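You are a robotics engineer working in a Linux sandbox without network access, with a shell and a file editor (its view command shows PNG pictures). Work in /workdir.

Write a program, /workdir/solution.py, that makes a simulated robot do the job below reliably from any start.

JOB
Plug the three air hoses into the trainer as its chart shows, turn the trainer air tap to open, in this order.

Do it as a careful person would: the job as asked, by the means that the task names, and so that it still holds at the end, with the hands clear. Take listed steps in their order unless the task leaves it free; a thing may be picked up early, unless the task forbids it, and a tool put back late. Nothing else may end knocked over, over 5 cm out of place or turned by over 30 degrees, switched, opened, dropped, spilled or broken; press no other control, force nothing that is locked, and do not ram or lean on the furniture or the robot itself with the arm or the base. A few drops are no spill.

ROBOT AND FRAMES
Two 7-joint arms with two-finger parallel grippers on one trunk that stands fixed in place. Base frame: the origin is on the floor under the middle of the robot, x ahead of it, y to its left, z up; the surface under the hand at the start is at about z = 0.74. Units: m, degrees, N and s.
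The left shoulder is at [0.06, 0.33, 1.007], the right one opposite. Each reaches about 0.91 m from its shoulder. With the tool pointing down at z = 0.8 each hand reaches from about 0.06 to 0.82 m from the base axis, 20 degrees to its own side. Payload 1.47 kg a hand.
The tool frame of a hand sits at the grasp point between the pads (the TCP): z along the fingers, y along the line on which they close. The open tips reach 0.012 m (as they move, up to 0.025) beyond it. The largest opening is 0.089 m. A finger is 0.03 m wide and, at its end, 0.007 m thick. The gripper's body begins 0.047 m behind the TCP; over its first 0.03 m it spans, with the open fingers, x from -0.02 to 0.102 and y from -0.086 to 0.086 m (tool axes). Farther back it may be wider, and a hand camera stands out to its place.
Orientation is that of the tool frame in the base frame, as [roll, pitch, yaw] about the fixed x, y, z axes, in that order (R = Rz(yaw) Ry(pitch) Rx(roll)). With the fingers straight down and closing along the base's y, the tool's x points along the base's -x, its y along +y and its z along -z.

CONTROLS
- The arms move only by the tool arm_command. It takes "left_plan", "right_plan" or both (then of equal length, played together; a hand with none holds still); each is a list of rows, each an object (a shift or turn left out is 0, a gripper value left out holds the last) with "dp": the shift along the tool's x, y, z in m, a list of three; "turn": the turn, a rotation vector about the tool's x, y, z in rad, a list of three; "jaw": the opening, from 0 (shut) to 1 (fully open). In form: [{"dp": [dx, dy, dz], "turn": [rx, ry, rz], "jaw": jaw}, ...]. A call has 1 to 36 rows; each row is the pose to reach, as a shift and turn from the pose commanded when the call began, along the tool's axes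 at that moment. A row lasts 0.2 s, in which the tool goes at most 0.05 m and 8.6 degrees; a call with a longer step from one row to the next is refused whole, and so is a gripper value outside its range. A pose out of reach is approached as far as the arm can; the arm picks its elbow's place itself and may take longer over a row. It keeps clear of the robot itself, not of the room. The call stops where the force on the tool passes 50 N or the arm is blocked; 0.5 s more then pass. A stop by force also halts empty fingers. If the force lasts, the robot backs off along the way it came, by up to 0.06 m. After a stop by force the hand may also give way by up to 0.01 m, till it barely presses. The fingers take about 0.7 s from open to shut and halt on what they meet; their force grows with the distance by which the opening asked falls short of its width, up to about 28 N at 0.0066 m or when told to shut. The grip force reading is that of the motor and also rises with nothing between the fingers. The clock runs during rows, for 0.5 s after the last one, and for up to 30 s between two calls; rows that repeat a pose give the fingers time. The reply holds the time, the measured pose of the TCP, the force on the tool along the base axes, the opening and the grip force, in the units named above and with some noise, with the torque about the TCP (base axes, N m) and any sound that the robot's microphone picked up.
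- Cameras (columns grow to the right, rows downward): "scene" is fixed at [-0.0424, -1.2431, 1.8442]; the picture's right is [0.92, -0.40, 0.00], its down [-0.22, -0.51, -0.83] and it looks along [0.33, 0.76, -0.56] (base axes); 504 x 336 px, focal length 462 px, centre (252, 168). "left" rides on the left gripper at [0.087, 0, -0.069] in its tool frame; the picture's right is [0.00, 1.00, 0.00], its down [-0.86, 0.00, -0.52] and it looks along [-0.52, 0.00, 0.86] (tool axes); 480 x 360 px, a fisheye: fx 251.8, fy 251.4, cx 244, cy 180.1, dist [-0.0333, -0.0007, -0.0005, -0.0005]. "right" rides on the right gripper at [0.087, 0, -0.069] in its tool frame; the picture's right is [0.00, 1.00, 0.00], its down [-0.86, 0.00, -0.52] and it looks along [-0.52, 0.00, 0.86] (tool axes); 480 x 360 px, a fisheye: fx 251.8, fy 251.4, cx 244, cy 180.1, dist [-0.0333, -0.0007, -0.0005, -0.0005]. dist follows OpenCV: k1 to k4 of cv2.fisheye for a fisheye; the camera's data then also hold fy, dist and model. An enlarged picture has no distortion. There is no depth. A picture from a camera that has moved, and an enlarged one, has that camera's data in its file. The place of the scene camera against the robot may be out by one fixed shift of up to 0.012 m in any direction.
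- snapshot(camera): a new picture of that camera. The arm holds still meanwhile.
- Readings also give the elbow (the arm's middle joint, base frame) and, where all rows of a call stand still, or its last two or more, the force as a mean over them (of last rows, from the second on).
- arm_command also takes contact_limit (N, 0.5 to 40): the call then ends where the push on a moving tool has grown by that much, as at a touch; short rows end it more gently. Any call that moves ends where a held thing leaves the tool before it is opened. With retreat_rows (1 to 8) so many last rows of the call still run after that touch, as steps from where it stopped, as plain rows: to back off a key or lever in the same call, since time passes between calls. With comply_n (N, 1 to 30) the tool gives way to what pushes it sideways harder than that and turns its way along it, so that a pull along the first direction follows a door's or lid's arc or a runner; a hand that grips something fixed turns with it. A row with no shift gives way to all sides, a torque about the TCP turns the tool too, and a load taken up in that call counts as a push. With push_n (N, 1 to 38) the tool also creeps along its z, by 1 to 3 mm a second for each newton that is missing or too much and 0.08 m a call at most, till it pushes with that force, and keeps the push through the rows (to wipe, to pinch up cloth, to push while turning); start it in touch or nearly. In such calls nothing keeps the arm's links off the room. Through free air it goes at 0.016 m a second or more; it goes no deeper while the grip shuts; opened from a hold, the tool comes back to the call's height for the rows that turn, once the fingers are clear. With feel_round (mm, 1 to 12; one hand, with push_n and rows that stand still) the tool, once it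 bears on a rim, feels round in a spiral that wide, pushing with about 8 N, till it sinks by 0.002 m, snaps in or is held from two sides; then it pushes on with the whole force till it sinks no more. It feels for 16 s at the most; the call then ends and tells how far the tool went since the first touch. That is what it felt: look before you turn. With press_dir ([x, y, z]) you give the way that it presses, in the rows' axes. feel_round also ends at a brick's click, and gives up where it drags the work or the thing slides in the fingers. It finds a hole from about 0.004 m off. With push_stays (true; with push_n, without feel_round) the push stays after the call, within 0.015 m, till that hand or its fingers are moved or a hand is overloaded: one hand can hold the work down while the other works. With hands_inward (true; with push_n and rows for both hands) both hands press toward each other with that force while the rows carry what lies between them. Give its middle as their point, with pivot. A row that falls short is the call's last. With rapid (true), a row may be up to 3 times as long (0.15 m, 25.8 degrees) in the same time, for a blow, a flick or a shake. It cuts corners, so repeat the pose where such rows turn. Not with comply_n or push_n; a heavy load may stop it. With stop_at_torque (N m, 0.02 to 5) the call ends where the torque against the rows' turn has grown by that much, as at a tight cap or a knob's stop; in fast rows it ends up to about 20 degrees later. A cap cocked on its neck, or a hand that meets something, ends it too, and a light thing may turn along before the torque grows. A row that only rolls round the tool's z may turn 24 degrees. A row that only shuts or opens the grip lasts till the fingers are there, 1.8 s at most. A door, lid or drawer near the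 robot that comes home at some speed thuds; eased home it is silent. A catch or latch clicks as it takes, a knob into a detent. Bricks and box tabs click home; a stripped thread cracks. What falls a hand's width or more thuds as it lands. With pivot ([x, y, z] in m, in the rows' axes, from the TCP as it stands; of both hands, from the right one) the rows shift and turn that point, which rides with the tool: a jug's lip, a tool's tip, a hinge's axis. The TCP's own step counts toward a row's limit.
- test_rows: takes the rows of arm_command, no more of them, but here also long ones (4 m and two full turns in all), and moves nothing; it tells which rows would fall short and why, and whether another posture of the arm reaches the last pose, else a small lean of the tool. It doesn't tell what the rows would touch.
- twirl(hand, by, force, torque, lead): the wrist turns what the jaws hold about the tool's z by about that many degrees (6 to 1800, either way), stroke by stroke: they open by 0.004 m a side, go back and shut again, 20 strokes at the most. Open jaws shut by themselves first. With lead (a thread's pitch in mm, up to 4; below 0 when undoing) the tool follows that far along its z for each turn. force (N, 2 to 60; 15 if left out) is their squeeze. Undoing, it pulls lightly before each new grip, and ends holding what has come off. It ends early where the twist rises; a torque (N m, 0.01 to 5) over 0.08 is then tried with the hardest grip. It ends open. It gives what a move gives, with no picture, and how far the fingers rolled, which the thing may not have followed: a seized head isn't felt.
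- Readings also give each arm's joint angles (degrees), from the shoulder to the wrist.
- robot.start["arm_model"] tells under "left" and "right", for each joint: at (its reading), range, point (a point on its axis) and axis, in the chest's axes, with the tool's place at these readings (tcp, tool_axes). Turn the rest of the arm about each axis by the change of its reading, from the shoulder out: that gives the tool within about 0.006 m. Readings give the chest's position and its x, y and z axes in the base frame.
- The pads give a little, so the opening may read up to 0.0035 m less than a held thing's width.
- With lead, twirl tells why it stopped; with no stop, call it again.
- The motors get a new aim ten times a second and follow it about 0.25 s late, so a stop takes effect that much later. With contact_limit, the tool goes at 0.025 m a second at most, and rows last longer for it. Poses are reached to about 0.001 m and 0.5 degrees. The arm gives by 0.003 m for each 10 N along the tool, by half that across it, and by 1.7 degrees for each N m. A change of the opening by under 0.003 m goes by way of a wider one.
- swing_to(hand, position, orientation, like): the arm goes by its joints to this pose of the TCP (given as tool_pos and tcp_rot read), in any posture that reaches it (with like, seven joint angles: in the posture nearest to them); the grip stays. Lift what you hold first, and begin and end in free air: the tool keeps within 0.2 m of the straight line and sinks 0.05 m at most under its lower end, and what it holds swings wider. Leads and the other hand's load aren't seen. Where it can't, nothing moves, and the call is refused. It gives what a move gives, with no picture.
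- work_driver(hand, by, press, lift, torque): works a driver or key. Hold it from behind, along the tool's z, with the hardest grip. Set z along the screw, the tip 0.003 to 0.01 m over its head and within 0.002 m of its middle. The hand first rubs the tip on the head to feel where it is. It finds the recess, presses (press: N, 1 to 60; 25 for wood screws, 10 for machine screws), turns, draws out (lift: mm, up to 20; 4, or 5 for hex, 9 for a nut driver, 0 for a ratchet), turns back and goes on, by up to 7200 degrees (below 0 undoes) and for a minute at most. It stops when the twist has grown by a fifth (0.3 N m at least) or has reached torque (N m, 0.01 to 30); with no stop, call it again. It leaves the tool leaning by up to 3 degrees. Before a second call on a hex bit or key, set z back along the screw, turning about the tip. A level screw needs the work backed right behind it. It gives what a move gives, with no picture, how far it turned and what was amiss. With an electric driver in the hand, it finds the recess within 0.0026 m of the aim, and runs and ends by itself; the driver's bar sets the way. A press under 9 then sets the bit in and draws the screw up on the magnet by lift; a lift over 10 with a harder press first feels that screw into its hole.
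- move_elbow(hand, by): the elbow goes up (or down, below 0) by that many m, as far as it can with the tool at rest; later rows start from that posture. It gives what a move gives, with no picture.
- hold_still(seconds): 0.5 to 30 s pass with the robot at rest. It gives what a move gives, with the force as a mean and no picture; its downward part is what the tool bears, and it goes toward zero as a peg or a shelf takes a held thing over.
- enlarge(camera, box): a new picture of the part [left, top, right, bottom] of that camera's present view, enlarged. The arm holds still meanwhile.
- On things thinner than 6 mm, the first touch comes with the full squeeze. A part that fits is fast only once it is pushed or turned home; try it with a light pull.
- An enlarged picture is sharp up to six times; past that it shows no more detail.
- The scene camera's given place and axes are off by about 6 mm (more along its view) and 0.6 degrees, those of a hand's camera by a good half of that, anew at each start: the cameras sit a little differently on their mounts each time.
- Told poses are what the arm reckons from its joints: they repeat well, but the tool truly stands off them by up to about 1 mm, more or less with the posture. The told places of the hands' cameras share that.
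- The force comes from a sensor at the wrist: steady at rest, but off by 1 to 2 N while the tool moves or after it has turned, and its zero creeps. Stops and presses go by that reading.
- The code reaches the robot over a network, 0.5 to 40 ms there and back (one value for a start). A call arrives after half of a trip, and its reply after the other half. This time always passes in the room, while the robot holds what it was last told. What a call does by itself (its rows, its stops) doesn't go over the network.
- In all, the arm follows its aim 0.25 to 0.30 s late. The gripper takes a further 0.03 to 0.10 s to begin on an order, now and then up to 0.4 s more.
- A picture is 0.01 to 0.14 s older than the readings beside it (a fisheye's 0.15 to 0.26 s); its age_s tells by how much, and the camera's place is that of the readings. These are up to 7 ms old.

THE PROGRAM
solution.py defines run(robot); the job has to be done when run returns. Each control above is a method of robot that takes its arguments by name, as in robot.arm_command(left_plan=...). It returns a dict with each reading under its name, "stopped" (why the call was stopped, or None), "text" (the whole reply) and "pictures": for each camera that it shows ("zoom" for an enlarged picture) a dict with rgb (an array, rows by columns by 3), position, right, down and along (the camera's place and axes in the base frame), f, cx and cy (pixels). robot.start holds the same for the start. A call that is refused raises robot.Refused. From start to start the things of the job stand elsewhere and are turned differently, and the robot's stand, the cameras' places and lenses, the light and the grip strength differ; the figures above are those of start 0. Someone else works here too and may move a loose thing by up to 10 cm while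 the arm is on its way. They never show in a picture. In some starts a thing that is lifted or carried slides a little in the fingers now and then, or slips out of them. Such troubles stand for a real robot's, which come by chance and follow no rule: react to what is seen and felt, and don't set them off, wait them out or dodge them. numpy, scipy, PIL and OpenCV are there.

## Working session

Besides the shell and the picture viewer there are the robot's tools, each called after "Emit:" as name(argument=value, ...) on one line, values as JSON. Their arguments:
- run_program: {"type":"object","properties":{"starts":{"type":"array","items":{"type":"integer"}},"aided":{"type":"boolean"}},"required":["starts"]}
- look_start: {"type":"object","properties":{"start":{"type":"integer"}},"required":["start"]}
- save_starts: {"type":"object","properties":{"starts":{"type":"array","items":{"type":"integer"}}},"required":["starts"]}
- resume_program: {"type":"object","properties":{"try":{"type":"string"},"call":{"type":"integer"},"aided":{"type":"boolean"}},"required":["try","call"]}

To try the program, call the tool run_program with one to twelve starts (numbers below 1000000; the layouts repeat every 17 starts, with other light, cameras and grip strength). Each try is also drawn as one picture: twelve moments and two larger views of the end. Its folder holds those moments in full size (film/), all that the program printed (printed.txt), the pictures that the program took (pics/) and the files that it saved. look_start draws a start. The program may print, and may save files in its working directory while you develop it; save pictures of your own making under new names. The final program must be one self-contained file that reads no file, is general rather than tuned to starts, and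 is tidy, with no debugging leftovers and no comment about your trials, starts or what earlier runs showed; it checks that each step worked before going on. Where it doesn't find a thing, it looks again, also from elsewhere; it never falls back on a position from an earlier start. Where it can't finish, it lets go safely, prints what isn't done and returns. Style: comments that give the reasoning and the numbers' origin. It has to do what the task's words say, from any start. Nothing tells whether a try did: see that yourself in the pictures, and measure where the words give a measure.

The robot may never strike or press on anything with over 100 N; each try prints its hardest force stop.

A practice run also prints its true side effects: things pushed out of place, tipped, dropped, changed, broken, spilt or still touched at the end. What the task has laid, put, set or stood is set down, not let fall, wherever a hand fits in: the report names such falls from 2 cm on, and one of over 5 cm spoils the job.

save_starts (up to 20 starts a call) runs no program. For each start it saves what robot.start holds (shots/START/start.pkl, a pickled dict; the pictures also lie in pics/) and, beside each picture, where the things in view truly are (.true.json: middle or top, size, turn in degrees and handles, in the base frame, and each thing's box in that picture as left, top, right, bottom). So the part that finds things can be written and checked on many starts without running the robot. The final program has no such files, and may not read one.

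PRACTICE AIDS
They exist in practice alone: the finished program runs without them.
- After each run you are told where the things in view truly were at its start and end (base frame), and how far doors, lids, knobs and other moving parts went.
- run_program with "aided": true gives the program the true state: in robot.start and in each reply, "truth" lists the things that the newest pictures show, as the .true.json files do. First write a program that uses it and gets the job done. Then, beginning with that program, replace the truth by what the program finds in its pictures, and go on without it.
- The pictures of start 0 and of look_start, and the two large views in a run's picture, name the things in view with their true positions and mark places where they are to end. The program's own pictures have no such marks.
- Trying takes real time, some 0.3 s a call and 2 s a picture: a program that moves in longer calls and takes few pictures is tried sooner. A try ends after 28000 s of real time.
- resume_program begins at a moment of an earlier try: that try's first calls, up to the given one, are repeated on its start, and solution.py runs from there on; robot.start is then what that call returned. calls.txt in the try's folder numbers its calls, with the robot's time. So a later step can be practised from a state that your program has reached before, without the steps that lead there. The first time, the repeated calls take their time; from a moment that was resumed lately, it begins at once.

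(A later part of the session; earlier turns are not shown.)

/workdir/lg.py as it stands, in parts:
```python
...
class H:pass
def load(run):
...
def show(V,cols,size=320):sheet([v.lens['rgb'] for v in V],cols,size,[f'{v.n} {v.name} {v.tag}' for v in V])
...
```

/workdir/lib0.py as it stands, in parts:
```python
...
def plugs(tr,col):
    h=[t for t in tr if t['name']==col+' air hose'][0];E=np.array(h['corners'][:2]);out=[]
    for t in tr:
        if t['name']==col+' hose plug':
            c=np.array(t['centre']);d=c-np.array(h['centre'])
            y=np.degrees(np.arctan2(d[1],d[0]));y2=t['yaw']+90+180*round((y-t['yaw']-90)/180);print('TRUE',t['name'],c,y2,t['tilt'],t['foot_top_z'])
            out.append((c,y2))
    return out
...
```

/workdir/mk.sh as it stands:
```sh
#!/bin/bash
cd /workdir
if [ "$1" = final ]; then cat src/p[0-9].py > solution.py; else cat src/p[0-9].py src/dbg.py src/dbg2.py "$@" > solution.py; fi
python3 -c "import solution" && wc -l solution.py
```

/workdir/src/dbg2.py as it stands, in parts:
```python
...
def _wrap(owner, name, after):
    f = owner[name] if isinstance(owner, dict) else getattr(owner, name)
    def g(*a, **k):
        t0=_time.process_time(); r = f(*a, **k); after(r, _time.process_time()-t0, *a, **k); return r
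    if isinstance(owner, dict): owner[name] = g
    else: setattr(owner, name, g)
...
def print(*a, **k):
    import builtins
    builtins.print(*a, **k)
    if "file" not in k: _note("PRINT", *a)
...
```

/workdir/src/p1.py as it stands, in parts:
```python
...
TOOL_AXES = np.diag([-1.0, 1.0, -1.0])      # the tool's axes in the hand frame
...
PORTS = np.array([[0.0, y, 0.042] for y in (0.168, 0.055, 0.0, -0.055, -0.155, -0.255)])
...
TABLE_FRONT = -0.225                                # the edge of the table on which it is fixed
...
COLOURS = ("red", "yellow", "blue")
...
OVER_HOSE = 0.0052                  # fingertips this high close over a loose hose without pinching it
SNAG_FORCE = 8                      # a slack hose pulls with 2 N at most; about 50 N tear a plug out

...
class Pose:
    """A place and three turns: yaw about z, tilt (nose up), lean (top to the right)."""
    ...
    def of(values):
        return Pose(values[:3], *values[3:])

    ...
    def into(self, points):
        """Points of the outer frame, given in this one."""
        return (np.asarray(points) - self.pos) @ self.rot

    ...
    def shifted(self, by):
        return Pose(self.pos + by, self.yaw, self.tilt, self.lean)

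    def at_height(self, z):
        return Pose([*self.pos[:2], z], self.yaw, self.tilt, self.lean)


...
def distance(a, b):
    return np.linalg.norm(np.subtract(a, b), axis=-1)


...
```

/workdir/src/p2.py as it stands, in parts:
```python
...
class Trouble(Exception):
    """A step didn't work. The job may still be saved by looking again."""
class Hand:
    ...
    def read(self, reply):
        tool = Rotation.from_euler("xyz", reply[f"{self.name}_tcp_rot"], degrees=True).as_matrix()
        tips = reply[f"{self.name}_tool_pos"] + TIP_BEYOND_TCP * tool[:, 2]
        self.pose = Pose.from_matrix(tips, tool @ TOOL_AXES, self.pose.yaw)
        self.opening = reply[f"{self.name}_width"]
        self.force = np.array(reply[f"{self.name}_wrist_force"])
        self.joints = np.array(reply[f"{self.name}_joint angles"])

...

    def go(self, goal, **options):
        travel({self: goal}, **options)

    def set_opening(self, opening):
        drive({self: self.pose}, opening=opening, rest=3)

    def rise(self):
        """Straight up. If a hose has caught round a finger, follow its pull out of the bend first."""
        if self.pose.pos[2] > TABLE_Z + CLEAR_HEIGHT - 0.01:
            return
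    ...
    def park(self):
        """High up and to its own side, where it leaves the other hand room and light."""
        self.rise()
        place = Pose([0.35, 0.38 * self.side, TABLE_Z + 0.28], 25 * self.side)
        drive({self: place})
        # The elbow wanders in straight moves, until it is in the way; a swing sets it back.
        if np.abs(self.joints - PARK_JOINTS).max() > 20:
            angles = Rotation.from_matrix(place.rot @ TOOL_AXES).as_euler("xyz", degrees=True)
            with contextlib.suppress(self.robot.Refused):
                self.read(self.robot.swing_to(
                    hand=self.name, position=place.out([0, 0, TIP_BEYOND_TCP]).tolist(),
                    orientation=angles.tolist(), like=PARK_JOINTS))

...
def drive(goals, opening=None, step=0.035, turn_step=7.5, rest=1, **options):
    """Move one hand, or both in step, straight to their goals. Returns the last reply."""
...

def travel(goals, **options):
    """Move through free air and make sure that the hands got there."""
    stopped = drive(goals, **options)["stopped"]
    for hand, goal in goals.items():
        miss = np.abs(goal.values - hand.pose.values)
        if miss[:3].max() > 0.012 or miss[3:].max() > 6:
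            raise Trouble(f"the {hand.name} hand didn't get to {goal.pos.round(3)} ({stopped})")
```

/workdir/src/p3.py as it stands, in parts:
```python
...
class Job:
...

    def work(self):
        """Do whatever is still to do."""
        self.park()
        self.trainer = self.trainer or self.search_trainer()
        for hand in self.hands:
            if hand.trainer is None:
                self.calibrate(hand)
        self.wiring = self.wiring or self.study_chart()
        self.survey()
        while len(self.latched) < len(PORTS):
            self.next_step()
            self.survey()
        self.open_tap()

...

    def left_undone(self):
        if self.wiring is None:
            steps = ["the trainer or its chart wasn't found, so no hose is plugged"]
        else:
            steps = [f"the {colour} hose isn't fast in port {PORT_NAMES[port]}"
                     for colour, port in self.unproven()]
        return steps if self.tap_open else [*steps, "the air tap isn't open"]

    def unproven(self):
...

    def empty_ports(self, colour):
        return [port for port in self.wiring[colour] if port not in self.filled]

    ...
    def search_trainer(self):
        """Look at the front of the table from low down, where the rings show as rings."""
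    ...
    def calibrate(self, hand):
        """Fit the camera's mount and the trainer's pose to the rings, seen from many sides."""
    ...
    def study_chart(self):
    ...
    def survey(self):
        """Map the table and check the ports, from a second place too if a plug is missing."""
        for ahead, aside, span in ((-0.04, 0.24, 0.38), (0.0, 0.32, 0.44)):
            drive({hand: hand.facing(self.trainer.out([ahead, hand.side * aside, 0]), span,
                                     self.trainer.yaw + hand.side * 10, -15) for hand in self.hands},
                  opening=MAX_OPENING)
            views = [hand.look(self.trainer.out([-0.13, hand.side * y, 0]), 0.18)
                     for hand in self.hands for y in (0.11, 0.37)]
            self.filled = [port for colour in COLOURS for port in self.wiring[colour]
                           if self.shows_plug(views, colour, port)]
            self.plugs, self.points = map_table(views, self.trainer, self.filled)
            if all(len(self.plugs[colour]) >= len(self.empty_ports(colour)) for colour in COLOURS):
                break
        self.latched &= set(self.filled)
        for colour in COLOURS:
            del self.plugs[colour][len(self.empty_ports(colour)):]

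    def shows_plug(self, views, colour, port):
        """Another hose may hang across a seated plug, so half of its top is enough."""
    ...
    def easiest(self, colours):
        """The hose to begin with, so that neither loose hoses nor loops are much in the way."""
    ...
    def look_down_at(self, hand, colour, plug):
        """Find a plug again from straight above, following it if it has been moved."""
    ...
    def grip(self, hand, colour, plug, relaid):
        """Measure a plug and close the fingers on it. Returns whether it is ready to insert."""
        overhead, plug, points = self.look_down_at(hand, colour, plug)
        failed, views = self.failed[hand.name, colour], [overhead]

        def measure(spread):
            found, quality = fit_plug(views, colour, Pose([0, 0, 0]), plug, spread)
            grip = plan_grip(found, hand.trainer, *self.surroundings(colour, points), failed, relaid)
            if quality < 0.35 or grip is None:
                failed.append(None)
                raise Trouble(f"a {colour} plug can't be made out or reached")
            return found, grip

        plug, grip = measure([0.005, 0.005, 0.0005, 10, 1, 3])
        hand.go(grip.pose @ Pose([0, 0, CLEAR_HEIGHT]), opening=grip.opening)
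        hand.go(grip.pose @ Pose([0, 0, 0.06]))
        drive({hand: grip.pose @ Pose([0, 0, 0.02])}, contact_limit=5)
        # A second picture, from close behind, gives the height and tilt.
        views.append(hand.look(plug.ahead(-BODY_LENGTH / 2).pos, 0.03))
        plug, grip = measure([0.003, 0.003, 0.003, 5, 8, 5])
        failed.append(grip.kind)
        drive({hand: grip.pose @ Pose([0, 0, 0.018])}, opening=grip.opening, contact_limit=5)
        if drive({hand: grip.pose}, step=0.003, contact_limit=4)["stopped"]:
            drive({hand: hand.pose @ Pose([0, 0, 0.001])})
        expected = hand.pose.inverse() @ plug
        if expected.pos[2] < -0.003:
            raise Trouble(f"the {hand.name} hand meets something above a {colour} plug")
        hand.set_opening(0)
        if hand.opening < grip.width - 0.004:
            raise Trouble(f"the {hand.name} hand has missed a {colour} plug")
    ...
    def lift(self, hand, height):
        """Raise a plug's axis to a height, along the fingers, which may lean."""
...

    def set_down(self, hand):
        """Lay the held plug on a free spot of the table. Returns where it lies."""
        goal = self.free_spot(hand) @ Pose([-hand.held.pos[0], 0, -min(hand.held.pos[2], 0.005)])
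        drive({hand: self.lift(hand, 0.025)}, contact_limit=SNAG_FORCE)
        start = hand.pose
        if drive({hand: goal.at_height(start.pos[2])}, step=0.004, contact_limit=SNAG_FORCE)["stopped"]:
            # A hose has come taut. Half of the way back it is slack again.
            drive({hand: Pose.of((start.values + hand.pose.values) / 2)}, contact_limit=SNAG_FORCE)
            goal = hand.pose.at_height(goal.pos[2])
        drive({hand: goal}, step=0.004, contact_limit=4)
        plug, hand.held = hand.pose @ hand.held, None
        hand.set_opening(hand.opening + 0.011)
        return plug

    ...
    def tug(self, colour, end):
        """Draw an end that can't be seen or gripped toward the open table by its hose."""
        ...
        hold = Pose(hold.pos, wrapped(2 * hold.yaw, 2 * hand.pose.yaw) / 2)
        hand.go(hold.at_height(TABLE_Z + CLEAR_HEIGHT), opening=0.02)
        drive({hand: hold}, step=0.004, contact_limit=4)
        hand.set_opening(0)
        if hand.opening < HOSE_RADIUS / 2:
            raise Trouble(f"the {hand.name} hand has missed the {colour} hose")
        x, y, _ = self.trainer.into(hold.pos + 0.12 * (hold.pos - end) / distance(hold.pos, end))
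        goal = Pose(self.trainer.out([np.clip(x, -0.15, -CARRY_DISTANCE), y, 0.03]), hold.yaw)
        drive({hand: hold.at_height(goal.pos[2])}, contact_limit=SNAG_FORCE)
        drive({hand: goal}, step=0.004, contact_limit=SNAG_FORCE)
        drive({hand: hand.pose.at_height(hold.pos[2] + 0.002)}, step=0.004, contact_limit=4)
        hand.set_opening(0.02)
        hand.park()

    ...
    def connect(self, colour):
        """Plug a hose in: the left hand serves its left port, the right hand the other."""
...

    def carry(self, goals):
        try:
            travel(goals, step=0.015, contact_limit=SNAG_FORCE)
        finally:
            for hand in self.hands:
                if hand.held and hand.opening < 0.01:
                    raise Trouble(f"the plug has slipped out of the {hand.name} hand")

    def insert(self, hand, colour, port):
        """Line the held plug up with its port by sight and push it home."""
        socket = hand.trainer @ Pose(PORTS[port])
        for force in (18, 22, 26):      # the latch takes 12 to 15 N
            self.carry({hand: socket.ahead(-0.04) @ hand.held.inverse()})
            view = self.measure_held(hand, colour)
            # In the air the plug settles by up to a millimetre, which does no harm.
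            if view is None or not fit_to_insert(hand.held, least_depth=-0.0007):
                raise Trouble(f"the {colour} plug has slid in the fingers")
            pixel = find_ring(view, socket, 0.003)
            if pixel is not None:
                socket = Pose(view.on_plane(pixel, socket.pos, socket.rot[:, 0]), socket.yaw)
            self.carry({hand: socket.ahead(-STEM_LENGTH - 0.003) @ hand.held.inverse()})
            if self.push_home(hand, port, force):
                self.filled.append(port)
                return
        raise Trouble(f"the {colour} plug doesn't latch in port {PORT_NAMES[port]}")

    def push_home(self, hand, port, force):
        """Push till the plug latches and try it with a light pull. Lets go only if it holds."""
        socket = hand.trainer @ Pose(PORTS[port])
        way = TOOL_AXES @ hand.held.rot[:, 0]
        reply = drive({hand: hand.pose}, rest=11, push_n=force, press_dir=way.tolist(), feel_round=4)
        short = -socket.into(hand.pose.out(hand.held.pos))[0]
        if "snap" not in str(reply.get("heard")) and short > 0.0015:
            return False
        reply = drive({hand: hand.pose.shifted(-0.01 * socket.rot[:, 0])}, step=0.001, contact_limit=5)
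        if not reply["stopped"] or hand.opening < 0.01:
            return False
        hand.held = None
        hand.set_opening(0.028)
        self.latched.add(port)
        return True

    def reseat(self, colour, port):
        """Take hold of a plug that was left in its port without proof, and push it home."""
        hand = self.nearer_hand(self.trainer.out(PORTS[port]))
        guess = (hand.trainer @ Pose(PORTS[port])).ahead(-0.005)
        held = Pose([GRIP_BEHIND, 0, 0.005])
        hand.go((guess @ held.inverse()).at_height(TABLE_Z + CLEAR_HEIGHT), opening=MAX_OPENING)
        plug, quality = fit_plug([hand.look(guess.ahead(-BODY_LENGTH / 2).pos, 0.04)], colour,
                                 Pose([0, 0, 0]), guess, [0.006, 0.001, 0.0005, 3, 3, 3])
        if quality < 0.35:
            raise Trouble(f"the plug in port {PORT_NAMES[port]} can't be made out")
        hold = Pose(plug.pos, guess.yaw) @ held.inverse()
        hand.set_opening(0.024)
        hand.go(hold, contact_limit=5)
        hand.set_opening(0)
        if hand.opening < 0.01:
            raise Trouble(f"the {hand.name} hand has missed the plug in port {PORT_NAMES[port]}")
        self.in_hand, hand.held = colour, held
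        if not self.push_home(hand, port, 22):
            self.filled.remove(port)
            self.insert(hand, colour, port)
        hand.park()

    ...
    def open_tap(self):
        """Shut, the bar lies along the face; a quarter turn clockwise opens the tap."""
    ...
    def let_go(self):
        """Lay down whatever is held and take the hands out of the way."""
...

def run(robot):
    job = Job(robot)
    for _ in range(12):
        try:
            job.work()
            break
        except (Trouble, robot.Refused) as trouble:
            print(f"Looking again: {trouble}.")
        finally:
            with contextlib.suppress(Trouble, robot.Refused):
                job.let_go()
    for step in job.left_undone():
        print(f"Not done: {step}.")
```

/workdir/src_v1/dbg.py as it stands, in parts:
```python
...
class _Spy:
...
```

```bash
cd /workdir && head -4 runs/015_start114/moves.txt | cut -c1-520; grep -n "stopped" runs/015_start114/moves.txt | cut -c1-200; sed -n '366,376p' runs/011_start114/calls.txt | tr '\n' ';'; echo; sed -n '366,384p' runs/015_start114/calls.txt | tr '\n' ';'; grep -E "^(37[1-5]) " runs/011_start114/moves.txt | cut -c1-170
```

```text
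1 545.4 arm_c left 7 {} [0.3508, 0.3809, 1.0458] [-180.0, 0.0, -155.1] F [0.1, 0.1, -0.1] T [-0.01, 0.02, -0.01] w 0.0887 0.0 q [17.8, -39.3, -20.0, 135.7, -12.6, 82.1, -151.3] ["left joints allow a turn about the tool's z of: [100.0, -360.0]", 'stops so far: 2, the hardest at 57 N']
2 547.5 arm_c right 8 {} [0.3503, -0.38, 1.0442] [179.8, 0.0, 155.2] F [0.4, 0.0, 0.3] T [0.0, 0.07, -0.01] w 0.0883 0.1 q [10.0, -38.0, -14.6, 136.3, -8.9, 80.9, -155.4] ["right joints allow a turn about the tool's z of: [360.0, -100.0]", 'stops so far: 2, the hardest at 57 N']
3 550.3 arm_c right 11 {} [0.3505, -0.0496, 0.953] [180.0, 24.6, 179.7] F [-0.1, -0.3, 0.2] T [0.03, 0.01, 0.02] w 0.0883 0.2 q [23.7, -24.6, 26.9, 147.5, -12.4, 39.3, -121.2] ["right joints allow a turn about the tool's z of: [300.0, -60.0]", 'stops so far: 2, the hardest at 57 N']
10 561.5 arm_c right 11 {} [0.3502, -0.3801, 1.0461] [179.9, 0.4, 155.1] F [0.1, 0.1, -0.2] T [0.0, 0.04, -0.02] w 0.0883 0.1 q [10.8, -38.5, -14.9, 136.3, -9.4, 81.0, -154.7] ["right joints allow a turn about the tool's z of: [360.0, -100.0]", 'stops so far: 2, the hardest at 57 N']
366 524.8 s hold_still;367 524.8 s enlarge;368 526.3 s arm_command;369 531.4 s arm_command;370 532.7 s arm_command;371 534.3 s arm_command;372 535.6 s arm_command;373 539.3 s arm_command;374 540.6 s swing_to;375 542.9 s arm_command;376 544.0 s hold_still;
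366 524.9 s hold_still;367 524.9 s enlarge;368 526.5 s arm_command;369 529.9 s arm_command;370 531.2 s arm_command;371 532.8 s arm_command;372 534.3 s arm_command;373 537.8 s arm_command;374 539.0 s swing_to;375 541.2 s arm_command;376 542.3 s hold_still;377 543.3 s hold_still;378 543.3 s snapshot;379 543.3 s snapshot;380 545.4 s arm_command;381 547.5 s arm_command;382 550.3 s arm_command;383 551.4 s hold_still;384 551.4 s enlarge;371 534.3 arm_c right 4 {} [0.5667, 0.0206, 0.8054] [-177.9, -10.0, -179.9] F [-0.1, 0.1, -0.1] T [-0.02, 0.0, 0.01] w 0.0276 0.0 q [16.3, 49.5, 25.9, 74.1, -16.4, 70.1, 
372 535.6 arm_c right 4 {} [0.5666, 0.0211, 0.895] [-177.8, -10.2, -179.9] F [0.0, -0.2, -0.2] T [0.03, 0.02, 0.0] w 0.0276 0.1 q [16.5, 44.6, 27.5, 67.3, -14.5, 81.6, -1
373 539.3 arm_c right 15 {} [0.3504, -0.3804, 1.0445] [-180.0, -0.1, 154.9] F [0.0, -0.1, -0.2] T [0.02, 0.02, -0.01] w 0.0276 0.1 q [-16.8, -36.6, 5.1, 136.3, 3.1, 80.3,
374 540.6 swing right 0 {'hand': 'right', 'position': [0.35, -0.38, 1.045], 'orientation': [-179.99999999999997, 0.0, 155.0], 'like': [8, -37, -13, 136, -8, 81, -156]} [0
375 542.9 arm_c left 8 {} [0.5092, 0.2509, 1.0154] [-179.9, -15.0, -170.0] F [-0.3, 0.0, -0.1] T [0.01, -0.04, 0.0] w 0.0887 0.0 q [27.8, 8.4, -21.9, 97.7, 7.2, 89.0, -16
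375 542.9 arm_c right 8 {} [0.5019, -0.2091, 1.024] [-180.0, -14.9, 170.1] F [-0.1, 0.0, -0.2] T [0.0, -0.01, 0.0] w 0.0887 0.0 q [20.8, 7.8, -9.1, 96.7, 6.6, 89.5, -159.
```

```bash
cd /workdir && cat > preset.py <<'E'
# writes src/x5.py: hands a resumed practice run the calibration of the try it resumes
from lg import *
V=load(sys.argv[1]);H={v.name:v.hand for v in V}
D={n:(h.mount.values.tolist(),h.trainer.values.tolist(),h.balance.tolist()) for n,h in H.items()}
open('src/x5.py','w').write(f'''
def _preset(r, t, job, robot):
    for h in job.hands:
        m, tr, b = {D}[h.name]
        h.mount, h.trainer, h.balance = Pose.of(m), Pose.of(tr), np.array(b)
    job.trainer = h.trainer; job.wiring = {{'blue':[0,2],'red':[1,4],'yellow':[3,5]}}; job.latched = set({sys.argv[2]})
_wrap(Job, "__init__", _preset)
''')
E
python3 preset.py 011_start114 "[0,4]" && ./mk.sh src/x5.py
```

```text
1283 solution.py
```

Emit:
resume_program(try="011_start114", call=376)

```text
start 114: the program ran to its end; ended at 1240 s after 527 calls; force stops 0; side effects: none; picture: runs/016_start114/film.png
truly, at the start (base frame, m): blue air hose middle [0.565, 0.174, 0.743]; blue hose plug middle [0.57, 0.413, 0.747], turned -1.0 degrees; blue hose plug middle [0.559, -0.065, 0.747], turned -1.0 degrees; red air hose middle [0.515, 0.055, 0.743]; red hose plug middle [0.539, 0.293, 0.747], turned -6.0 degrees; red hose plug middle [0.488, -0.182, 0.747], turned -6.0 degrees; yellow air hose middle [0.46, -0.077, 0.743]; yellow hose plug middle [0.434, 0.161, 0.747], turned 6.0 degrees; yellow hose plug middle [0.483, -0.315, 0.747], turned 6.0 degrees; trainer air tap middle [0.626, 0.225, 0.828], turned to -0.0 degrees (shut 0.0, open 90.0)
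truly, at the end (base frame, m): blue air hose middle [0.457, 0.116, 0.757]; blue hose plug middle [0.574, 0.188, 0.782], turned -90.0 degrees; blue hose plug middle [0.574, 0.02, 0.782], turned 89.0 degrees; red air hose middle [0.456, -0.027, 0.759]; red hose plug middle [0.574, 0.075, 0.782], turned -90.0 degrees; red hose plug middle [0.574, -0.135, 0.782], turned 90.0 degrees; yellow air hose middle [0.415, -0.186, 0.723]; yellow hose plug middle [0.348, -0.177, 0.55], turned 40.0 degrees; yellow hose plug middle [0.574, -0.235, 0.782], turned 90.0 degrees; trainer air tap middle [0.626, 0.225, 0.828], turned to -0.0 degrees (shut 0.0, open 90.0); blue valve middle [0.433, -0.658, 0.771], turned -90.0 degrees; order parts tray middle [0.318, 0.76, 0.904], turned -90.0 degrees; red valve middle [0.537, -0.658, 0.771], turned -90.0 degrees; blue valve middle [0.433, -0.708, 0.771], turned -90.0 degrees
truly, parts that move: trainer air tap turns from 0 (shut) to 90 (open) degrees: -0 at the start, -0 to -0 on the way, -0 at the end; gauge needle turns from 0 (shut) to 243 (open) degrees: -0 at the start, -0 to -0 on the way, -0 at the end
Looking again: a yellow plug is no longer where it was.
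Looking again: a yellow plug is no longer where it was.
Looking again: a yellow plug is no longer where it was.
Looking again: a yellow plug is no longer where it was.
Looking again: a yellow plug is no longer where it was.
Looking again: a yellow plug is no longer where it was.
Looking again: a yellow plug is no longer where it was.
Looking again: a yellow plug is no longer where it was.
Looking again: a yellow plug is no longer where it was.
Looking again: a yellow plug is no longer where it was.
Looking again: a yellow plug is no longer where it was.
Looking again: a yellow plug is no longer where it was.
Not done: the yellow hose isn't fast in port 2.
Not done: the air tap isn't open.
```

```bash
cd /workdir && head -32 runs/016_start114/notes.txt | cut -c1-190; cat > t.py <<'E'
from lg import *
V=load('016_start114')
i=[k for k,v in enumerate(V) if v.tag=='tug']
W=[v for v in V if v.tag=='reseat']+(V[i[0]-2:i[0]+7] if i else V[-6:])
show(W[:12],6,250)
E
python3 t.py
```

```text
20 562.6 survey [1, 4, 5, 0, 2] {'red': [], 'yellow': [], 'blue': []} 5.1
25 573.1   fit 1 red {} [584.4, 75.1, 782.3, -0.2, 0.4, 4.7] 0.94 
29 598.4   drive {'push_n': 22} [('left', [0.0, 0.1, 0.5, -0.1, -0.6, 0.0], [-9.1, 1.5, -0.9])] None None ['the left tool went since the first touch: [0.0002, 0.0001, 0.0004]']
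30 600.0   drive {'contact_limit': 5} [('left', [10.1, -0.0, 0.1, -0.0, 0.2, -0.1], [-0.5, -0.3, -0.1])] stopped in row 5 (left hand): the force on the tool changed by as much None []
33 609.0 RESEATED red 1
51 622.7 survey [1, 4, 5, 0, 2] {'red': [], 'yellow': [], 'blue': []} 2.7
56 631.6   fit 1 yellow {} [582.9, -234.8, 782.4, -0.4, 0.1, 3.5] 0.92 
60 656.9   drive {'push_n': 22} [('right', [2.0, 0.1, 0.6, 0.3, -3.0, 0.5], [-10.4, 5.6, 5.1])] None None ['the right tool went since the first touch: [0.0031, -0.0003, 0.0002]']
61 658.6   drive {'contact_limit': 5} [('right', [10.0, -0.1, 0.3, 0.0, 0.4, 0.2], [-0.5, 0.5, 0.2])] stopped in row 6 (right hand): the force on the tool changed by as muc None []
64 667.2 RESEATED yellow 5
82 680.9 survey [1, 4, 5, 0, 2] {'red': [], 'yellow': [], 'blue': []} 2.8
87 690.7   fit 1 blue {} [577.6, 20.2, 782.0, 0.7, 2.6, -1.5] 0.92 
91 716.0   drive {'push_n': 22} [('left', [7.0, 0.8, 1.3, -0.5, -0.9, -3.7], [-11.1, -1.1, -0.1])] None snap ['the left tool went since the first touch: [0.0064, 0.0023, 0.001]']
92 717.7   drive {'contact_limit': 5} [('left', [10.0, -0.0, 0.1, 0.1, 0.3, -0.1], [-0.9, 0.0, 0.0])] stopped in row 6 (left hand): the force on the tool changed by as much None []
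95 727.0 RESEATED blue 2
113 740.7 survey [1, 4, 5, 0, 2] {'red': [], 'yellow': [], 'blue': []} 2.6
129 782.7 TUGGED yellow [-0.241 -0.233  0.007]
147 796.5 survey [1, 4, 5, 0, 2] {'yellow': [[-247.0, -212.0, -164.0]], 'red': [], 'blue': []} 2.7
149 801.6 NEXT yellow 0.0
155 809.9 PRINT Looking again: a yellow plug is no longer where it was.
180 834.5 survey [1, 4, 5, 0, 2] {'yellow': [[-247.0, -212.0, -164.0]], 'red': [], 'blue': []} 2.7
182 839.7 NEXT yellow 0.0
188 848.0 PRINT Looking again: a yellow plug is no longer where it was.
213 872.7 survey [1, 4, 5, 0, 2] {'yellow': [[-247.0, -213.0, -164.0]], 'red': [], 'blue': []} 2.7
215 878.0 NEXT yellow 0.0
221 886.4 PRINT Looking again: a yellow plug is no longer where it was.
246 911.0 survey [1, 4, 5, 0, 2] {'yellow': [[-248.0, -213.0, -164.0]], 'red': [], 'blue': []} 2.5
248 916.3 NEXT yellow 0.0
254 924.6 PRINT Looking again: a yellow plug is no longer where it was.
279 949.3 survey [1, 4, 5, 0, 2] {'yellow': [[-246.0, -212.0, -164.0]], 'red': [], 'blue': []} 2.6
281 954.4 NEXT yellow 0.0
287 962.7 PRINT Looking again: a yellow plug is no longer where it was.
```

View /workdir/v/a.png

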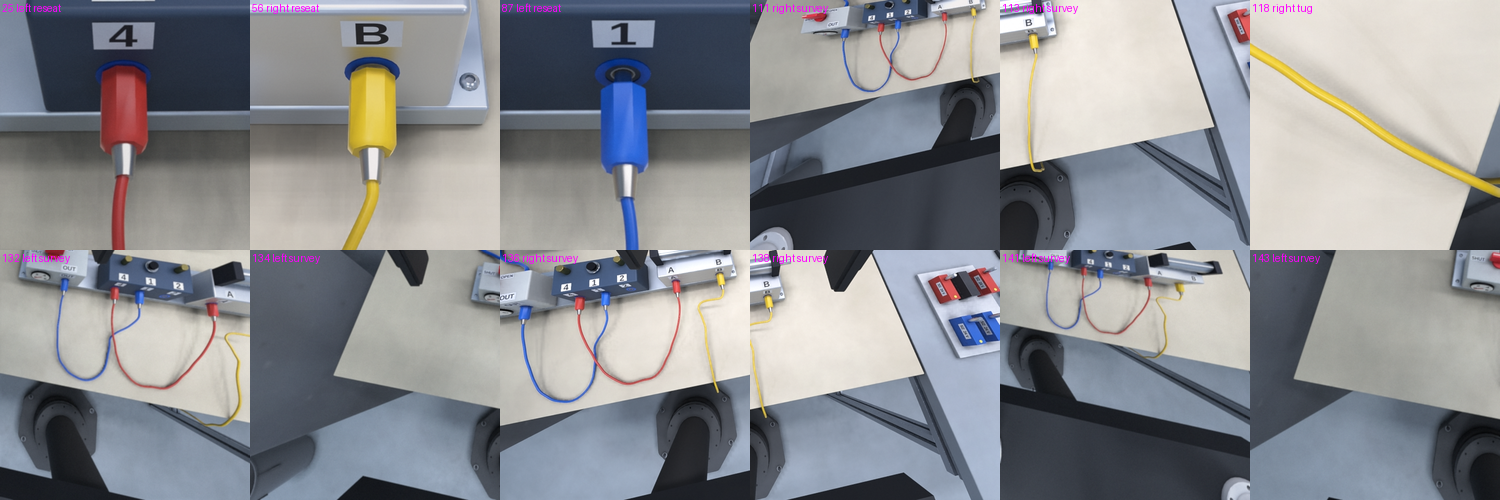

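```bash
cd /workdir && python3 - <<'E'
def rep(s,a,b):
    assert s.count(a)==1,(s.count(a),a)
    return s.replace(a,b)
p=open('src/p2.py').read()
p=rep(p,'''        drive({self: place})
''','''        if distance(self.pose.pos, place.pos) > 0.01:
            drive({self: place})
''')
open('src/p2.py','w').write(p)
p=open('src/p3.py').read()
a=p.index('    def work(');b=p.index('    def left_undone(')
p=p[:a]+'''    def prepare(self):
        """Find the trainer, calibrate the cameras and read the chart, as far as that isn't done."""
        self.park()
        self.trainer = self.trainer or self.search_trainer()
        for hand in self.hands:
            if hand.trainer is None:
                self.calibrate(hand)
        self.wiring = self.wiring or self.study_chart()

    def advance(self):
        """See how things stand and do the one step that is due."""
        self.survey()
        self.park()
        doubtful = [(colour, port) for colour, port in self.unproven() if port in self.filled]
        loose = [colour for colour in COLOURS if self.empty_ports(colour)]
        in_sight = [colour for colour in loose if len(self.plugs[colour]) == len(self.empty_ports(colour))]
        if doubtful:
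            self.reseat(*doubtful[0])
        elif in_sight:
            self.connect(self.easiest(in_sight))
        elif loose:
            hose = self.points[loose[0]]
            if len(hose) == 0:
                raise Trouble(f"the {loose[0]} hose isn't to be seen")
            # An end that shows nowhere on the table most likely hangs over its edge.
            self.tug(loose[0], hose[self.trainer.into(hose)[:, 0].argmin()])
        else:
            self.open_tap()

'''+p[b:]
p=rep(p,'''        for colour in COLOURS:
            del self.plugs[colour][len(self.empty_ports(colour)):]
''','''        for colour in COLOURS:
            on_table = [plug for plug in self.plugs[colour] if self.trainer.into(plug.pos)[0] > TABLE_FRONT]
            self.plugs[colour] = on_table[:len(self.empty_ports(colour))]
''')
p=rep(p,'''        overhead, plug, points = self.look_down_at(hand, colour, plug)
        failed, views = self.failed[hand.name, colour], [overhead]
''','''        failed = self.failed[hand.name, colour]
        failed.append(None)     # this attempt stays on record unless it ends with the plug in the fingers
        overhead, plug, points = self.look_down_at(hand, colour, plug)
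        views = [overhead]
''')
p=rep(p,'''                failed.append(None)
                raise''','''                raise''')
p=rep(p,"        failed.append(grip.kind)\n","        failed[-1] = grip.kind\n")
p=rep(p,"if self.push_home(hand, port, force):","if self.push_home(hand, port, push_n=force, feel_round=4):")
p=rep(p,"def push_home(self, hand, port, force):","def push_home(self, hand, port, **push):")
p=rep(p,"rest=11, push_n=force, press_dir=way.tolist(), feel_round=4)","rest=11, press_dir=way.tolist(), **push)")
p=rep(p,"self.push_home(hand, port, 22)","self.push_home(hand, port, push_n=20)")
p=rep(p,'''        self.park()
        top =''','''        top =''')
a=p.index('def run(')
p=p[:a]+'''def run(robot):
    job = Job(robot)
    for _ in range(24):     # four rounds do it if nothing goes wrong
        try:
            job.prepare()
            job.advance()
        # A fit raises ValueError if a picture holds nothing to fit to.
        except (Trouble, robot.Refused, ValueError) as trouble:
            print(f"Looking again: {trouble}.")
        finally:
            with contextlib.suppress(Trouble, robot.Refused):
                job.let_go()
        if job.tap_open:
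            return
    for step in job.left_undone():
        print(f"Not done: {step}.")
'''
p=rep(p,'''        return steps if self.tap_open else [*steps, "the air tap isn't open"]''','''        return [*steps, "the air tap isn't open"]''')
open('src/p3.py','w').write(p)
E
python3 preset.py 011_start114 "[0,4,1]" && ./mk.sh src/x5.py
```

```text
1286 solution.py
```

Emit:
resume_program(try="011_start114", call=376)

```text
start 114: the program ran to its end; ended at 1853 s after 918 calls; force stops 0; side effects: none; picture: runs/017_start114/film.png
truly, at the start (base frame, m): blue air hose middle [0.565, 0.174, 0.743]; blue hose plug middle [0.57, 0.413, 0.747], turned -1.0 degrees; blue hose plug middle [0.559, -0.065, 0.747], turned -1.0 degrees; red air hose middle [0.515, 0.055, 0.743]; red hose plug middle [0.539, 0.293, 0.747], turned -6.0 degrees; red hose plug middle [0.488, -0.182, 0.747], turned -6.0 degrees; yellow air hose middle [0.46, -0.077, 0.743]; yellow hose plug middle [0.434, 0.161, 0.747], turned 6.0 degrees; yellow hose plug middle [0.483, -0.315, 0.747], turned 6.0 degrees; trainer air tap middle [0.626, 0.225, 0.828], turned to -0.0 degrees (shut 0.0, open 90.0)
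truly, at the end (base frame, m): blue air hose middle [0.456, 0.115, 0.757]; blue hose plug middle [0.574, 0.188, 0.782], turned -90.0 degrees; blue hose plug middle [0.572, 0.02, 0.781], turned 89.0 degrees; red air hose middle [0.456, -0.026, 0.759]; red hose plug middle [0.574, 0.075, 0.782], turned -90.0 degrees; red hose plug middle [0.574, -0.135, 0.782], turned 90.0 degrees; yellow air hose middle [0.39, -0.211, 0.694]; yellow hose plug middle [0.34, -0.197, 0.496], turned 66.0 degrees; yellow hose plug middle [0.574, -0.235, 0.782], turned 91.0 degrees; trainer air tap middle [0.626, 0.225, 0.828], turned to -0.0 degrees (shut 0.0, open 90.0); blue valve middle [0.433, -0.658, 0.771], turned -90.0 degrees; order parts tray middle [0.318, 0.76, 0.904], turned -90.0 degrees; red valve middle [0.537, -0.658, 0.771], turned -90.0 degrees; blue valve middle [0.433, -0.708, 0.771], turned -90.0 degrees
truly, parts that move: trainer air tap turns from 0 (shut) to 90 (open) degrees: -0 at the start, -0 to -0 on the way, -0 at the end; gauge needle turns from 0 (shut) to 243 (open) degrees: -0 at the start, -0 to -0 on the way, -0 at the end
y as much as was asked; the commanded pose now lies on the row's line, as far along as the tool got).
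Looking again: the left hand didn't get to [0.524 0.02  0.777] (stopped in row 1 (left hand): the force on the tool changed by as much as was asked; the commanded pose now lies on the row's line, as far along as the tool got).
Looking again: the left hand didn't get to [0.524 0.02  0.777] (stopped in row 1 (left hand): the force on the tool changed by as much as was asked; the commanded pose now lies on the row's line, as far along as the tool got).
Looking again: the left hand didn't get to [0.524 0.02  0.777] (stopped in row 1 (left hand): the force on the tool changed by as much as was asked; the commanded pose now lies on the row's line, as far along as the tool got).
Looking again: the left hand didn't get to [0.524 0.02  0.777] (stopped in row 1 (left hand): the force on the tool changed by as much as was asked; the commanded pose now lies on the row's line, as far along as the tool got).
Looking again: the left hand didn't get to [0.524 0.02  0.777] (stopped in row 1 (left hand): the force on the tool changed by as much as was asked; the commanded pose now lies on the row's line, as far along as the tool got).
Looking again: the left hand didn't get to [0.524 0.02  0.777] (stopped in row 1 (left hand): the force on the tool changed by as much as was asked; the commanded pose now lies on the row's line, as far along as the tool got).
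Looking again: the left hand didn't get to [0.524 0.02  0.777] (stopped in row 2 (left hand): the force on the tool changed by as much as was asked; the commanded pose now lies on the row's line, as far along as the tool got).
Looking again: the left hand didn't get to [0.524 0.02  0.777] (stopped in row 1 (left hand): the force on the tool changed by as much as was asked; the commanded pose now lies on the row's line, as far along as the tool got).
Looking again: the left hand didn't get to [0.524 0.02  0.777] (stopped in row 1 (left hand): the force on the tool changed by as much as was asked; the commanded pose now lies on the row's line, as far along as the tool got).
Looking again: the left hand didn't get to [0.524 0.02  0.777] (stopped in row 1 (left hand): the force on the tool changed by as much as was asked; the commanded pose now lies on the row's line, as far along as the tool got).
Not done: the yellow hose isn't fast in port 2.
Not done: the blue hose isn't fast in port 1.
Not done: the air tap isn't open.
```

```bash
cd /workdir && head -30 runs/017_start114/notes.txt | cut -c1-230; grep "push_n" runs/017_start114/moves.txt | head -4 | cut -c1-260
```

```text
20 561.2 survey [1, 4, 5, 0, 2] {'red': [], 'yellow': [], 'blue': []} 2.8
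25 570.2   fit 1 yellow {} [583.1, -234.7, 782.4, -0.5, 0.1, 3.9] 0.92 
29 581.4   drive {'push_n': 20} [('right', [2.2, 0.2, -0.1, 0.0, -1.2, -0.1], [-17.9, -0.6, 8.1])] None None []
31 586.4   drive {'contact_limit': 8} [('right', [-1.3, -0.6, 0.5, 0.0, -0.0, -0.1], [-0.1, -0.1, -0.3])] None pop []
33 587.5   fit 1 yellow {'held': True} [22.5, 0.0, 3.7, 0.1, -0.1, 4.4] 0.92 
33 587.5   ring [-0.   0.2 -0.4]
35 593.2   drive {'push_n': 18} [('right', [16.6, 0.3, 1.4, -0.2, -2.3, 0.1], [-0.9, 0.1, -0.4])] stopped in row 12 (right hand): it sank and bears again, or is held fr snap ['the right tool went since the first touch: [0.0099, -0
36 594.5   drive {'contact_limit': 5} [('right', [10.0, 0.1, 0.2, 0.0, 0.2, 0.1], [0.2, -0.1, -0.4])] stopped in row 4 (right hand): the force on the tool changed by as muc None []
37 596.0 INSERTED yellow 5
39 603.0 RESEATED yellow 5
59 618.8 survey [1, 4, 5, 0, 2] {'red': [], 'yellow': [], 'blue': []} 2.7
64 628.8   fit 1 blue {} [577.4, 20.1, 782.2, 0.6, 2.5, -1.6] 0.92 
68 639.9   drive {'push_n': 20} [('left', [6.8, -0.5, 0.8, -0.0, -1.1, 0.4], [-20.2, 4.2, 8.6])] None snap []
70 643.7   drive {'contact_limit': 8} [('left', [39.0, -0.1, 0.6, -0.0, 0.2, 0.1], [-0.9, -1.1, 0.2])] stopped in row 1 (left hand): the force on the tool changed by as much None []
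70 643.7 PRINT Looking again: the left hand didn't get to [0.524 0.02  0.777] (stopped in row 1 (left hand): the force on the tool changed by as much as was asked; the commanded pose now lies on the row's line, as far along as the
72 645.9   SPOT [-58.0, -5.0, 7.4, -0.1, -0.0, 0.0]
74 647.9   drive {'contact_limit': 8} [('left', [56.8, 5.0, 0.0, 0.0, 0.2, 0.1], [-0.5, -0.2, 0.7])] stopped in row 3 (left hand): the force on the tool changed by as much None []
76 649.8   drive {'contact_limit': 4} [('left', [0.1, -0.0, 34.7, 0.0, -0.0, 0.0], [0.4, -0.6, -0.1])] stopped in row 2 (left hand): the force on the tool changed by as much None []
97 672.7 survey [1, 4, 5, 0, 2] {'red': [], 'yellow': [], 'blue': []} 2.4
102 682.2   fit 1 blue {} [584.0, 20.5, 782.2, -0.0, 1.7, -0.9] 0.92 
106 693.4   drive {'push_n': 20} [('left', [0.4, -0.2, 0.4, 0.0, -1.1, 0.4], [-20.3, 5.3, 8.3])] None None []
108 697.1   drive {'contact_limit': 8} [('left', [38.3, -0.3, 0.1, -0.2, -0.0, -0.2], [-1.0, 0.2, 0.4])] stopped in row 1 (left hand): the force on the tool changed by as much None []
108 697.1 PRINT Looking again: the left hand didn't get to [0.524 0.02  0.777] (stopped in row 1 (left hand): the force on the tool changed by as much as was asked; the commanded pose now lies on the row's line, as far along as th
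110 699.3   SPOT [-58.0, -5.1, 7.4, -0.4, -0.0, 0.0]
112 701.4   drive {'contact_limit': 8} [('left', [54.7, 5.5, 0.2, 0.0, -0.1, -0.2], [-3.0, 0.4, 1.3])] stopped in row 3 (left hand): the force on the tool changed by as much None []
114 703.3   drive {'contact_limit': 4} [('left', [-0.1, 0.1, 34.4, 0.1, -0.0, 0.1], [-3.0, 0.7, 0.8])] stopped in row 2 (left hand): the force on the tool changed by as much None []
135 726.5 survey [1, 4, 5, 0, 2] {'red': [], 'yellow': [], 'blue': []} 3.0
140 736.3   fit 1 blue {} [582.9, 20.6, 782.6, -0.1, 1.9, -0.1] 0.92 
144 747.2   drive {'push_n': 20} [('left', [1.7, -0.2, 0.5, 0.1, -1.1, 0.5], [-20.3, 6.7, 8.6])] None None []
146 751.0   drive {'contact_limit': 8} [('left', [36.3, 0.0, 0.7, -0.2, -0.0, -0.2], [-3.9, 0.7, 1.4])] stopped in row 1 (left hand): the force on the tool changed by as much None []
29 581.4 arm_c right 12 {'press_dir': [-1.0, 0.0, 0.0], 'push_n': 20} [0.5639, -0.2348, 0.8023] [-179.8, -1.2, -179.8] F [-17.9, -0.6, 8.1] T [0.0, 0.27, -0.05] w 0.0152 27.5 q [18.1, 22.4, -7.8, 116.8, 4.4, 42.2, -172.6] ["right joints allow a turn about the 
35 593.2 arm_c right 12 {'press_dir': [-0.9999967835608533, 0.0014235821455867946, 0.002099114532979306], 'push_n': 18, 'feel_round': 4} [0.5638, -0.2348, 0.8042] [-180.0, -2.3, 180.0] F [-0.9, 0.1, -0.4] T [-0.01, -0.05, -0.01] w 0.0152 28.0 q [16.6, 22.6, -6
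68 639.9 arm_c left 12 {'press_dir': [-1.0, 0.0, 0.0], 'push_n': 20} [0.5634, 0.0196, 0.8027] [179.4, -0.9, 180.0] F [-20.2, 4.2, 8.6] T [0.1, 0.21, 0.13] w 0.0149 28.1 q [34.4, 35.1, -3.3, 95.9, 2.4, 50.2, -149.9] ["left joints allow a turn about the tool's z
106 693.4 arm_c left 12 {'press_dir': [-1.0, 0.0, 0.0], 'push_n': 20} [0.5626, 0.0199, 0.8024] [179.6, -1.1, 179.7] F [-20.3, 5.3, 8.3] T [0.12, 0.24, 0.17] w 0.0149 27.7 q [33.0, 35.0, -1.7, 96.1, 1.6, 50.1, -149.8] ["left joints allow a turn about the tool's
```

```bash
cd /workdir && cat > src/x3.py <<'E'
def run(robot):
    job = Job(_Spy(robot)); job.park()
    def ph(hand, port, **k):
        def pull(n):
            out=[]
            for i in range(n):
                r = drive({hand: hand.pose.shifted([-0.0007,0,0])}, rest=2)
                out.append((round(float(hand.pose.pos[0]-x0)*1e3,1), float(hand.force[0]), r.get("heard") or ""))
                if r.get("heard"): break
            print(out)
        x0 = hand.pose.pos[0]
        pull(18)
        out=[]
        for i in range(18):
            r = drive({hand: hand.pose.shifted([0.0007,0,0])}, rest=2)
            out.append((round(float(hand.pose.pos[0]-x0)*1e3,1), float(hand.force[0]), r.get("heard") or ""))
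            if r.get("heard") or hand.force[0] < -22: break
        print(out)
        hand.held=None; hand.set_opening(0.028); return True
    job.push_home = ph
    job.reseat("red", 4)
E
./mk.sh src/x5.py src/x3.py
```

```text
1307 solution.py
```

Emit:
resume_program(try="011_start114", call=376)

```text
start 114: the program ran to its end; ended at 609 s after 48 calls; force stops 0; side effects: none; picture: runs/018_start114/film.png
truly, at the start (base frame, m): blue air hose middle [0.565, 0.174, 0.743]; blue hose plug middle [0.57, 0.413, 0.747], turned -1.0 degrees; blue hose plug middle [0.559, -0.065, 0.747], turned -1.0 degrees; red air hose middle [0.515, 0.055, 0.743]; red hose plug middle [0.539, 0.293, 0.747], turned -6.0 degrees; red hose plug middle [0.488, -0.182, 0.747], turned -6.0 degrees; yellow air hose middle [0.46, -0.077, 0.743]; yellow hose plug middle [0.434, 0.161, 0.747], turned 6.0 degrees; yellow hose plug middle [0.483, -0.315, 0.747], turned 6.0 degrees; trainer air tap middle [0.626, 0.225, 0.828], turned to -0.0 degrees (shut 0.0, open 90.0)
truly, at the end (base frame, m): blue air hose middle [0.453, 0.116, 0.757]; blue hose plug middle [0.574, 0.188, 0.782], turned -90.0 degrees; blue hose plug middle [0.567, 0.02, 0.781], turned 90.0 degrees; red air hose middle [0.454, -0.027, 0.759]; red hose plug middle [0.574, 0.075, 0.782], turned -90.0 degrees; red hose plug middle [0.57, -0.135, 0.782], turned 90.0 degrees; yellow air hose middle [0.39, -0.203, 0.695]; yellow hose plug middle [0.34, -0.187, 0.496], turned 68.0 degrees; yellow hose plug middle [0.572, -0.235, 0.782], turned 90.0 degrees; trainer air tap middle [0.626, 0.225, 0.828], turned to -0.0 degrees (shut 0.0, open 90.0); blue valve middle [0.433, -0.658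, 0.771], turned -90.0 degrees; order parts tray middle [0.318, 0.76, 0.904], turned -90.0 degrees; red valve middle [0.537, -0.658, 0.771], turned -90.0 degrees; blue valve middle [0.433, -0.708, 0.771], turned -90.0 degrees
truly, parts that move: trainer air tap turns from 0 (shut) to 90 (open) degrees: -0 at the start, -0 to -0 on the way, -0 at the end
[(0.1, -0.5, ''), (0.0, 2.7, ''), (0.0, 2.8, ''), (0.0, 5.8, ''), (0.1, 8.2, ''), (0.1, 7.7, ''), (0.0, 10.0, ''), (-0.8, 10.2, ''), (-0.9, 9.9, ''), (-1.8, 10.1, ''), (-2.3, 10.0, ''), (-3.3, 10.1, ''), (-7.2, 3.5, ''), (-7.7, 3.6, ''), (-8.4, 3.4, ''), (-11.0, -0.4, 'pop')]
[(-10.3, -2.4, ''), (-10.3, -2.3, ''), (-9.8, -3.4, ''), (-9.0, -4.3, ''), (-8.1, -3.0, ''), (-8.0, -3.1, ''), (-6.7, -3.3, ''), (-6.2, -4.6, ''), (-6.2, -4.8, ''), (-6.1, -5.5, ''), (-5.7, -7.0, ''), (-5.3, -7.4, ''), (-5.0, -7.9, ''), (-5.0, -7.9, ''), (-4.8, -10.6, ''), (-4.1, -12.1, ''), (-3.9, -12.8, ''), (-3.9, -12.9, '')]
```

```bash
cd /workdir && python3 - <<'E'
def rep(s,a,b):
    assert s.count(a)==1,(s.count(a),a)
    return s.replace(a,b)
p=open('src/p1.py').read()
p=rep(p,"SNAG_FORCE = 8                      # a slack hose pulls with 2 N at most; about 50 N tear a plug out",
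"SNAG_FORCE = 6                      # a slack hose pulls with 2 N at most, and a latch yields at 10 N")
open('src/p1.py','w').write(p)
p=open('src/p2.py').read()
p=rep(p,'''    def go(self, goal, **options):
        travel({self: goal}, **options)
''','''    def go(self, goal, **options):
        drive({self: goal}, **options)
        self.check_arrival(goal)

    def check_arrival(self, goal):
        miss = np.abs(goal.values - self.pose.values)
        if miss[:3].max() > 0.012 or miss[3:].max() > 6:
            raise Trouble(f"the {self.name} hand didn't get to {goal.pos.round(3)}")
''')
p=p[:p.index('\n\ndef travel(')]
open('src/p2.py','w').write(p)
p=open('src/p3.py').read()
a=p.index('    def carry(');b=p.index('    def insert(')
p=p[:a]+'''    def carry(self, goals):
        snagged = not self.haul(goals)
        for hand in self.hands:
            if hand.held and hand.opening < 0.01:
                raise Trouble(f"the plug has slipped out of the {hand.name} hand")
        if snagged:
            raise Trouble(f"the {self.in_hand} hose has snagged")
        for hand, goal in goals.items():
            hand.check_arrival(goal)

    def haul(self, goals):
        """Move a hose, slowly enough to stop when it comes taut. Returns whether nothing stopped it."""
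        stopped = drive(goals, step=0.004, contact_limit=SNAG_FORCE)["stopped"]
        if stopped and "force" in stopped:
            self.latched.clear()    # the jerk may have loosened any plug, so all are pushed home again
        return not stopped

'''+p[b:]
p=rep(p,'''        drive({hand: self.lift(hand, 0.025)}, contact_limit=SNAG_FORCE)
        start = hand.pose
        if drive({hand: goal.at_height(start.pos[2])}, step=0.004, contact_limit=SNAG_FORCE)["stopped"]:
            # A hose has come taut. Half of the way back it is slack again.
            drive({hand: Pose.of((start.values + hand.pose.values) / 2)}, contact_limit=SNAG_FORCE)
''','''        self.haul({hand: self.lift(hand, 0.025)})
        start = hand.pose
        if not self.haul({hand: goal.at_height(start.pos[2])}):
            # Half of the way back, a hose that has come taut is slack again.
            self.haul({hand: Pose.of((start.values + hand.pose.values) / 2)})
''')
p=rep(p,'''        drive({hand: hold.at_height(goal.pos[2])}, contact_limit=SNAG_FORCE)
        drive({hand: goal}, step=0.004, contact_limit=SNAG_FORCE)
''','''        if self.haul({hand: hold.at_height(goal.pos[2])}):
            self.haul({hand: goal})
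''')
a=p.index('    def push_home(');b=p.index('    def reseat(')
p=p[:a]+'''    def push_home(self, hand, port, **push):
        """Push the plug in and try it with a light pull. If it holds, let go and return True."""
        socket = hand.trainer @ Pose(PORTS[port])
        way = TOOL_AXES @ hand.held.rot[:, 0]
        reply = drive({hand: hand.pose}, rest=11, press_dir=way.tolist(), **push)
        # The latch snaps when the body is a good 3 mm from the face.
        home = "snap" in str(reply.get("heard")) or socket.into(hand.pose.out(hand.held.pos))[0] > -0.003
        # The seal alone holds a plug with 3.5 N, the latch with 10 N.
        reply = drive({hand: hand.pose.shifted(-0.01 * socket.rot[:, 0])}, step=0.001, contact_limit=5)
        if not reply["stopped"] or hand.opening < 0.01:
            return False
        hand.held = None
        hand.set_opening(0.028)
        if home:    # else it may only be jammed, and is looked at and pushed again later
            self.latched.add(port)
        return True

'''+p[b:]
p=rep(p,"        self.in_hand, hand.held = colour, held\n","        self.in_hand, hand.held = colour, Pose(hand.pose.into(plug.pos))\n")
open('src/p3.py','w').write(p)
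E
grep -n "travel" src/p*.py; ./mk.sh src/x5.py
```

```text
1293 solution.py
```

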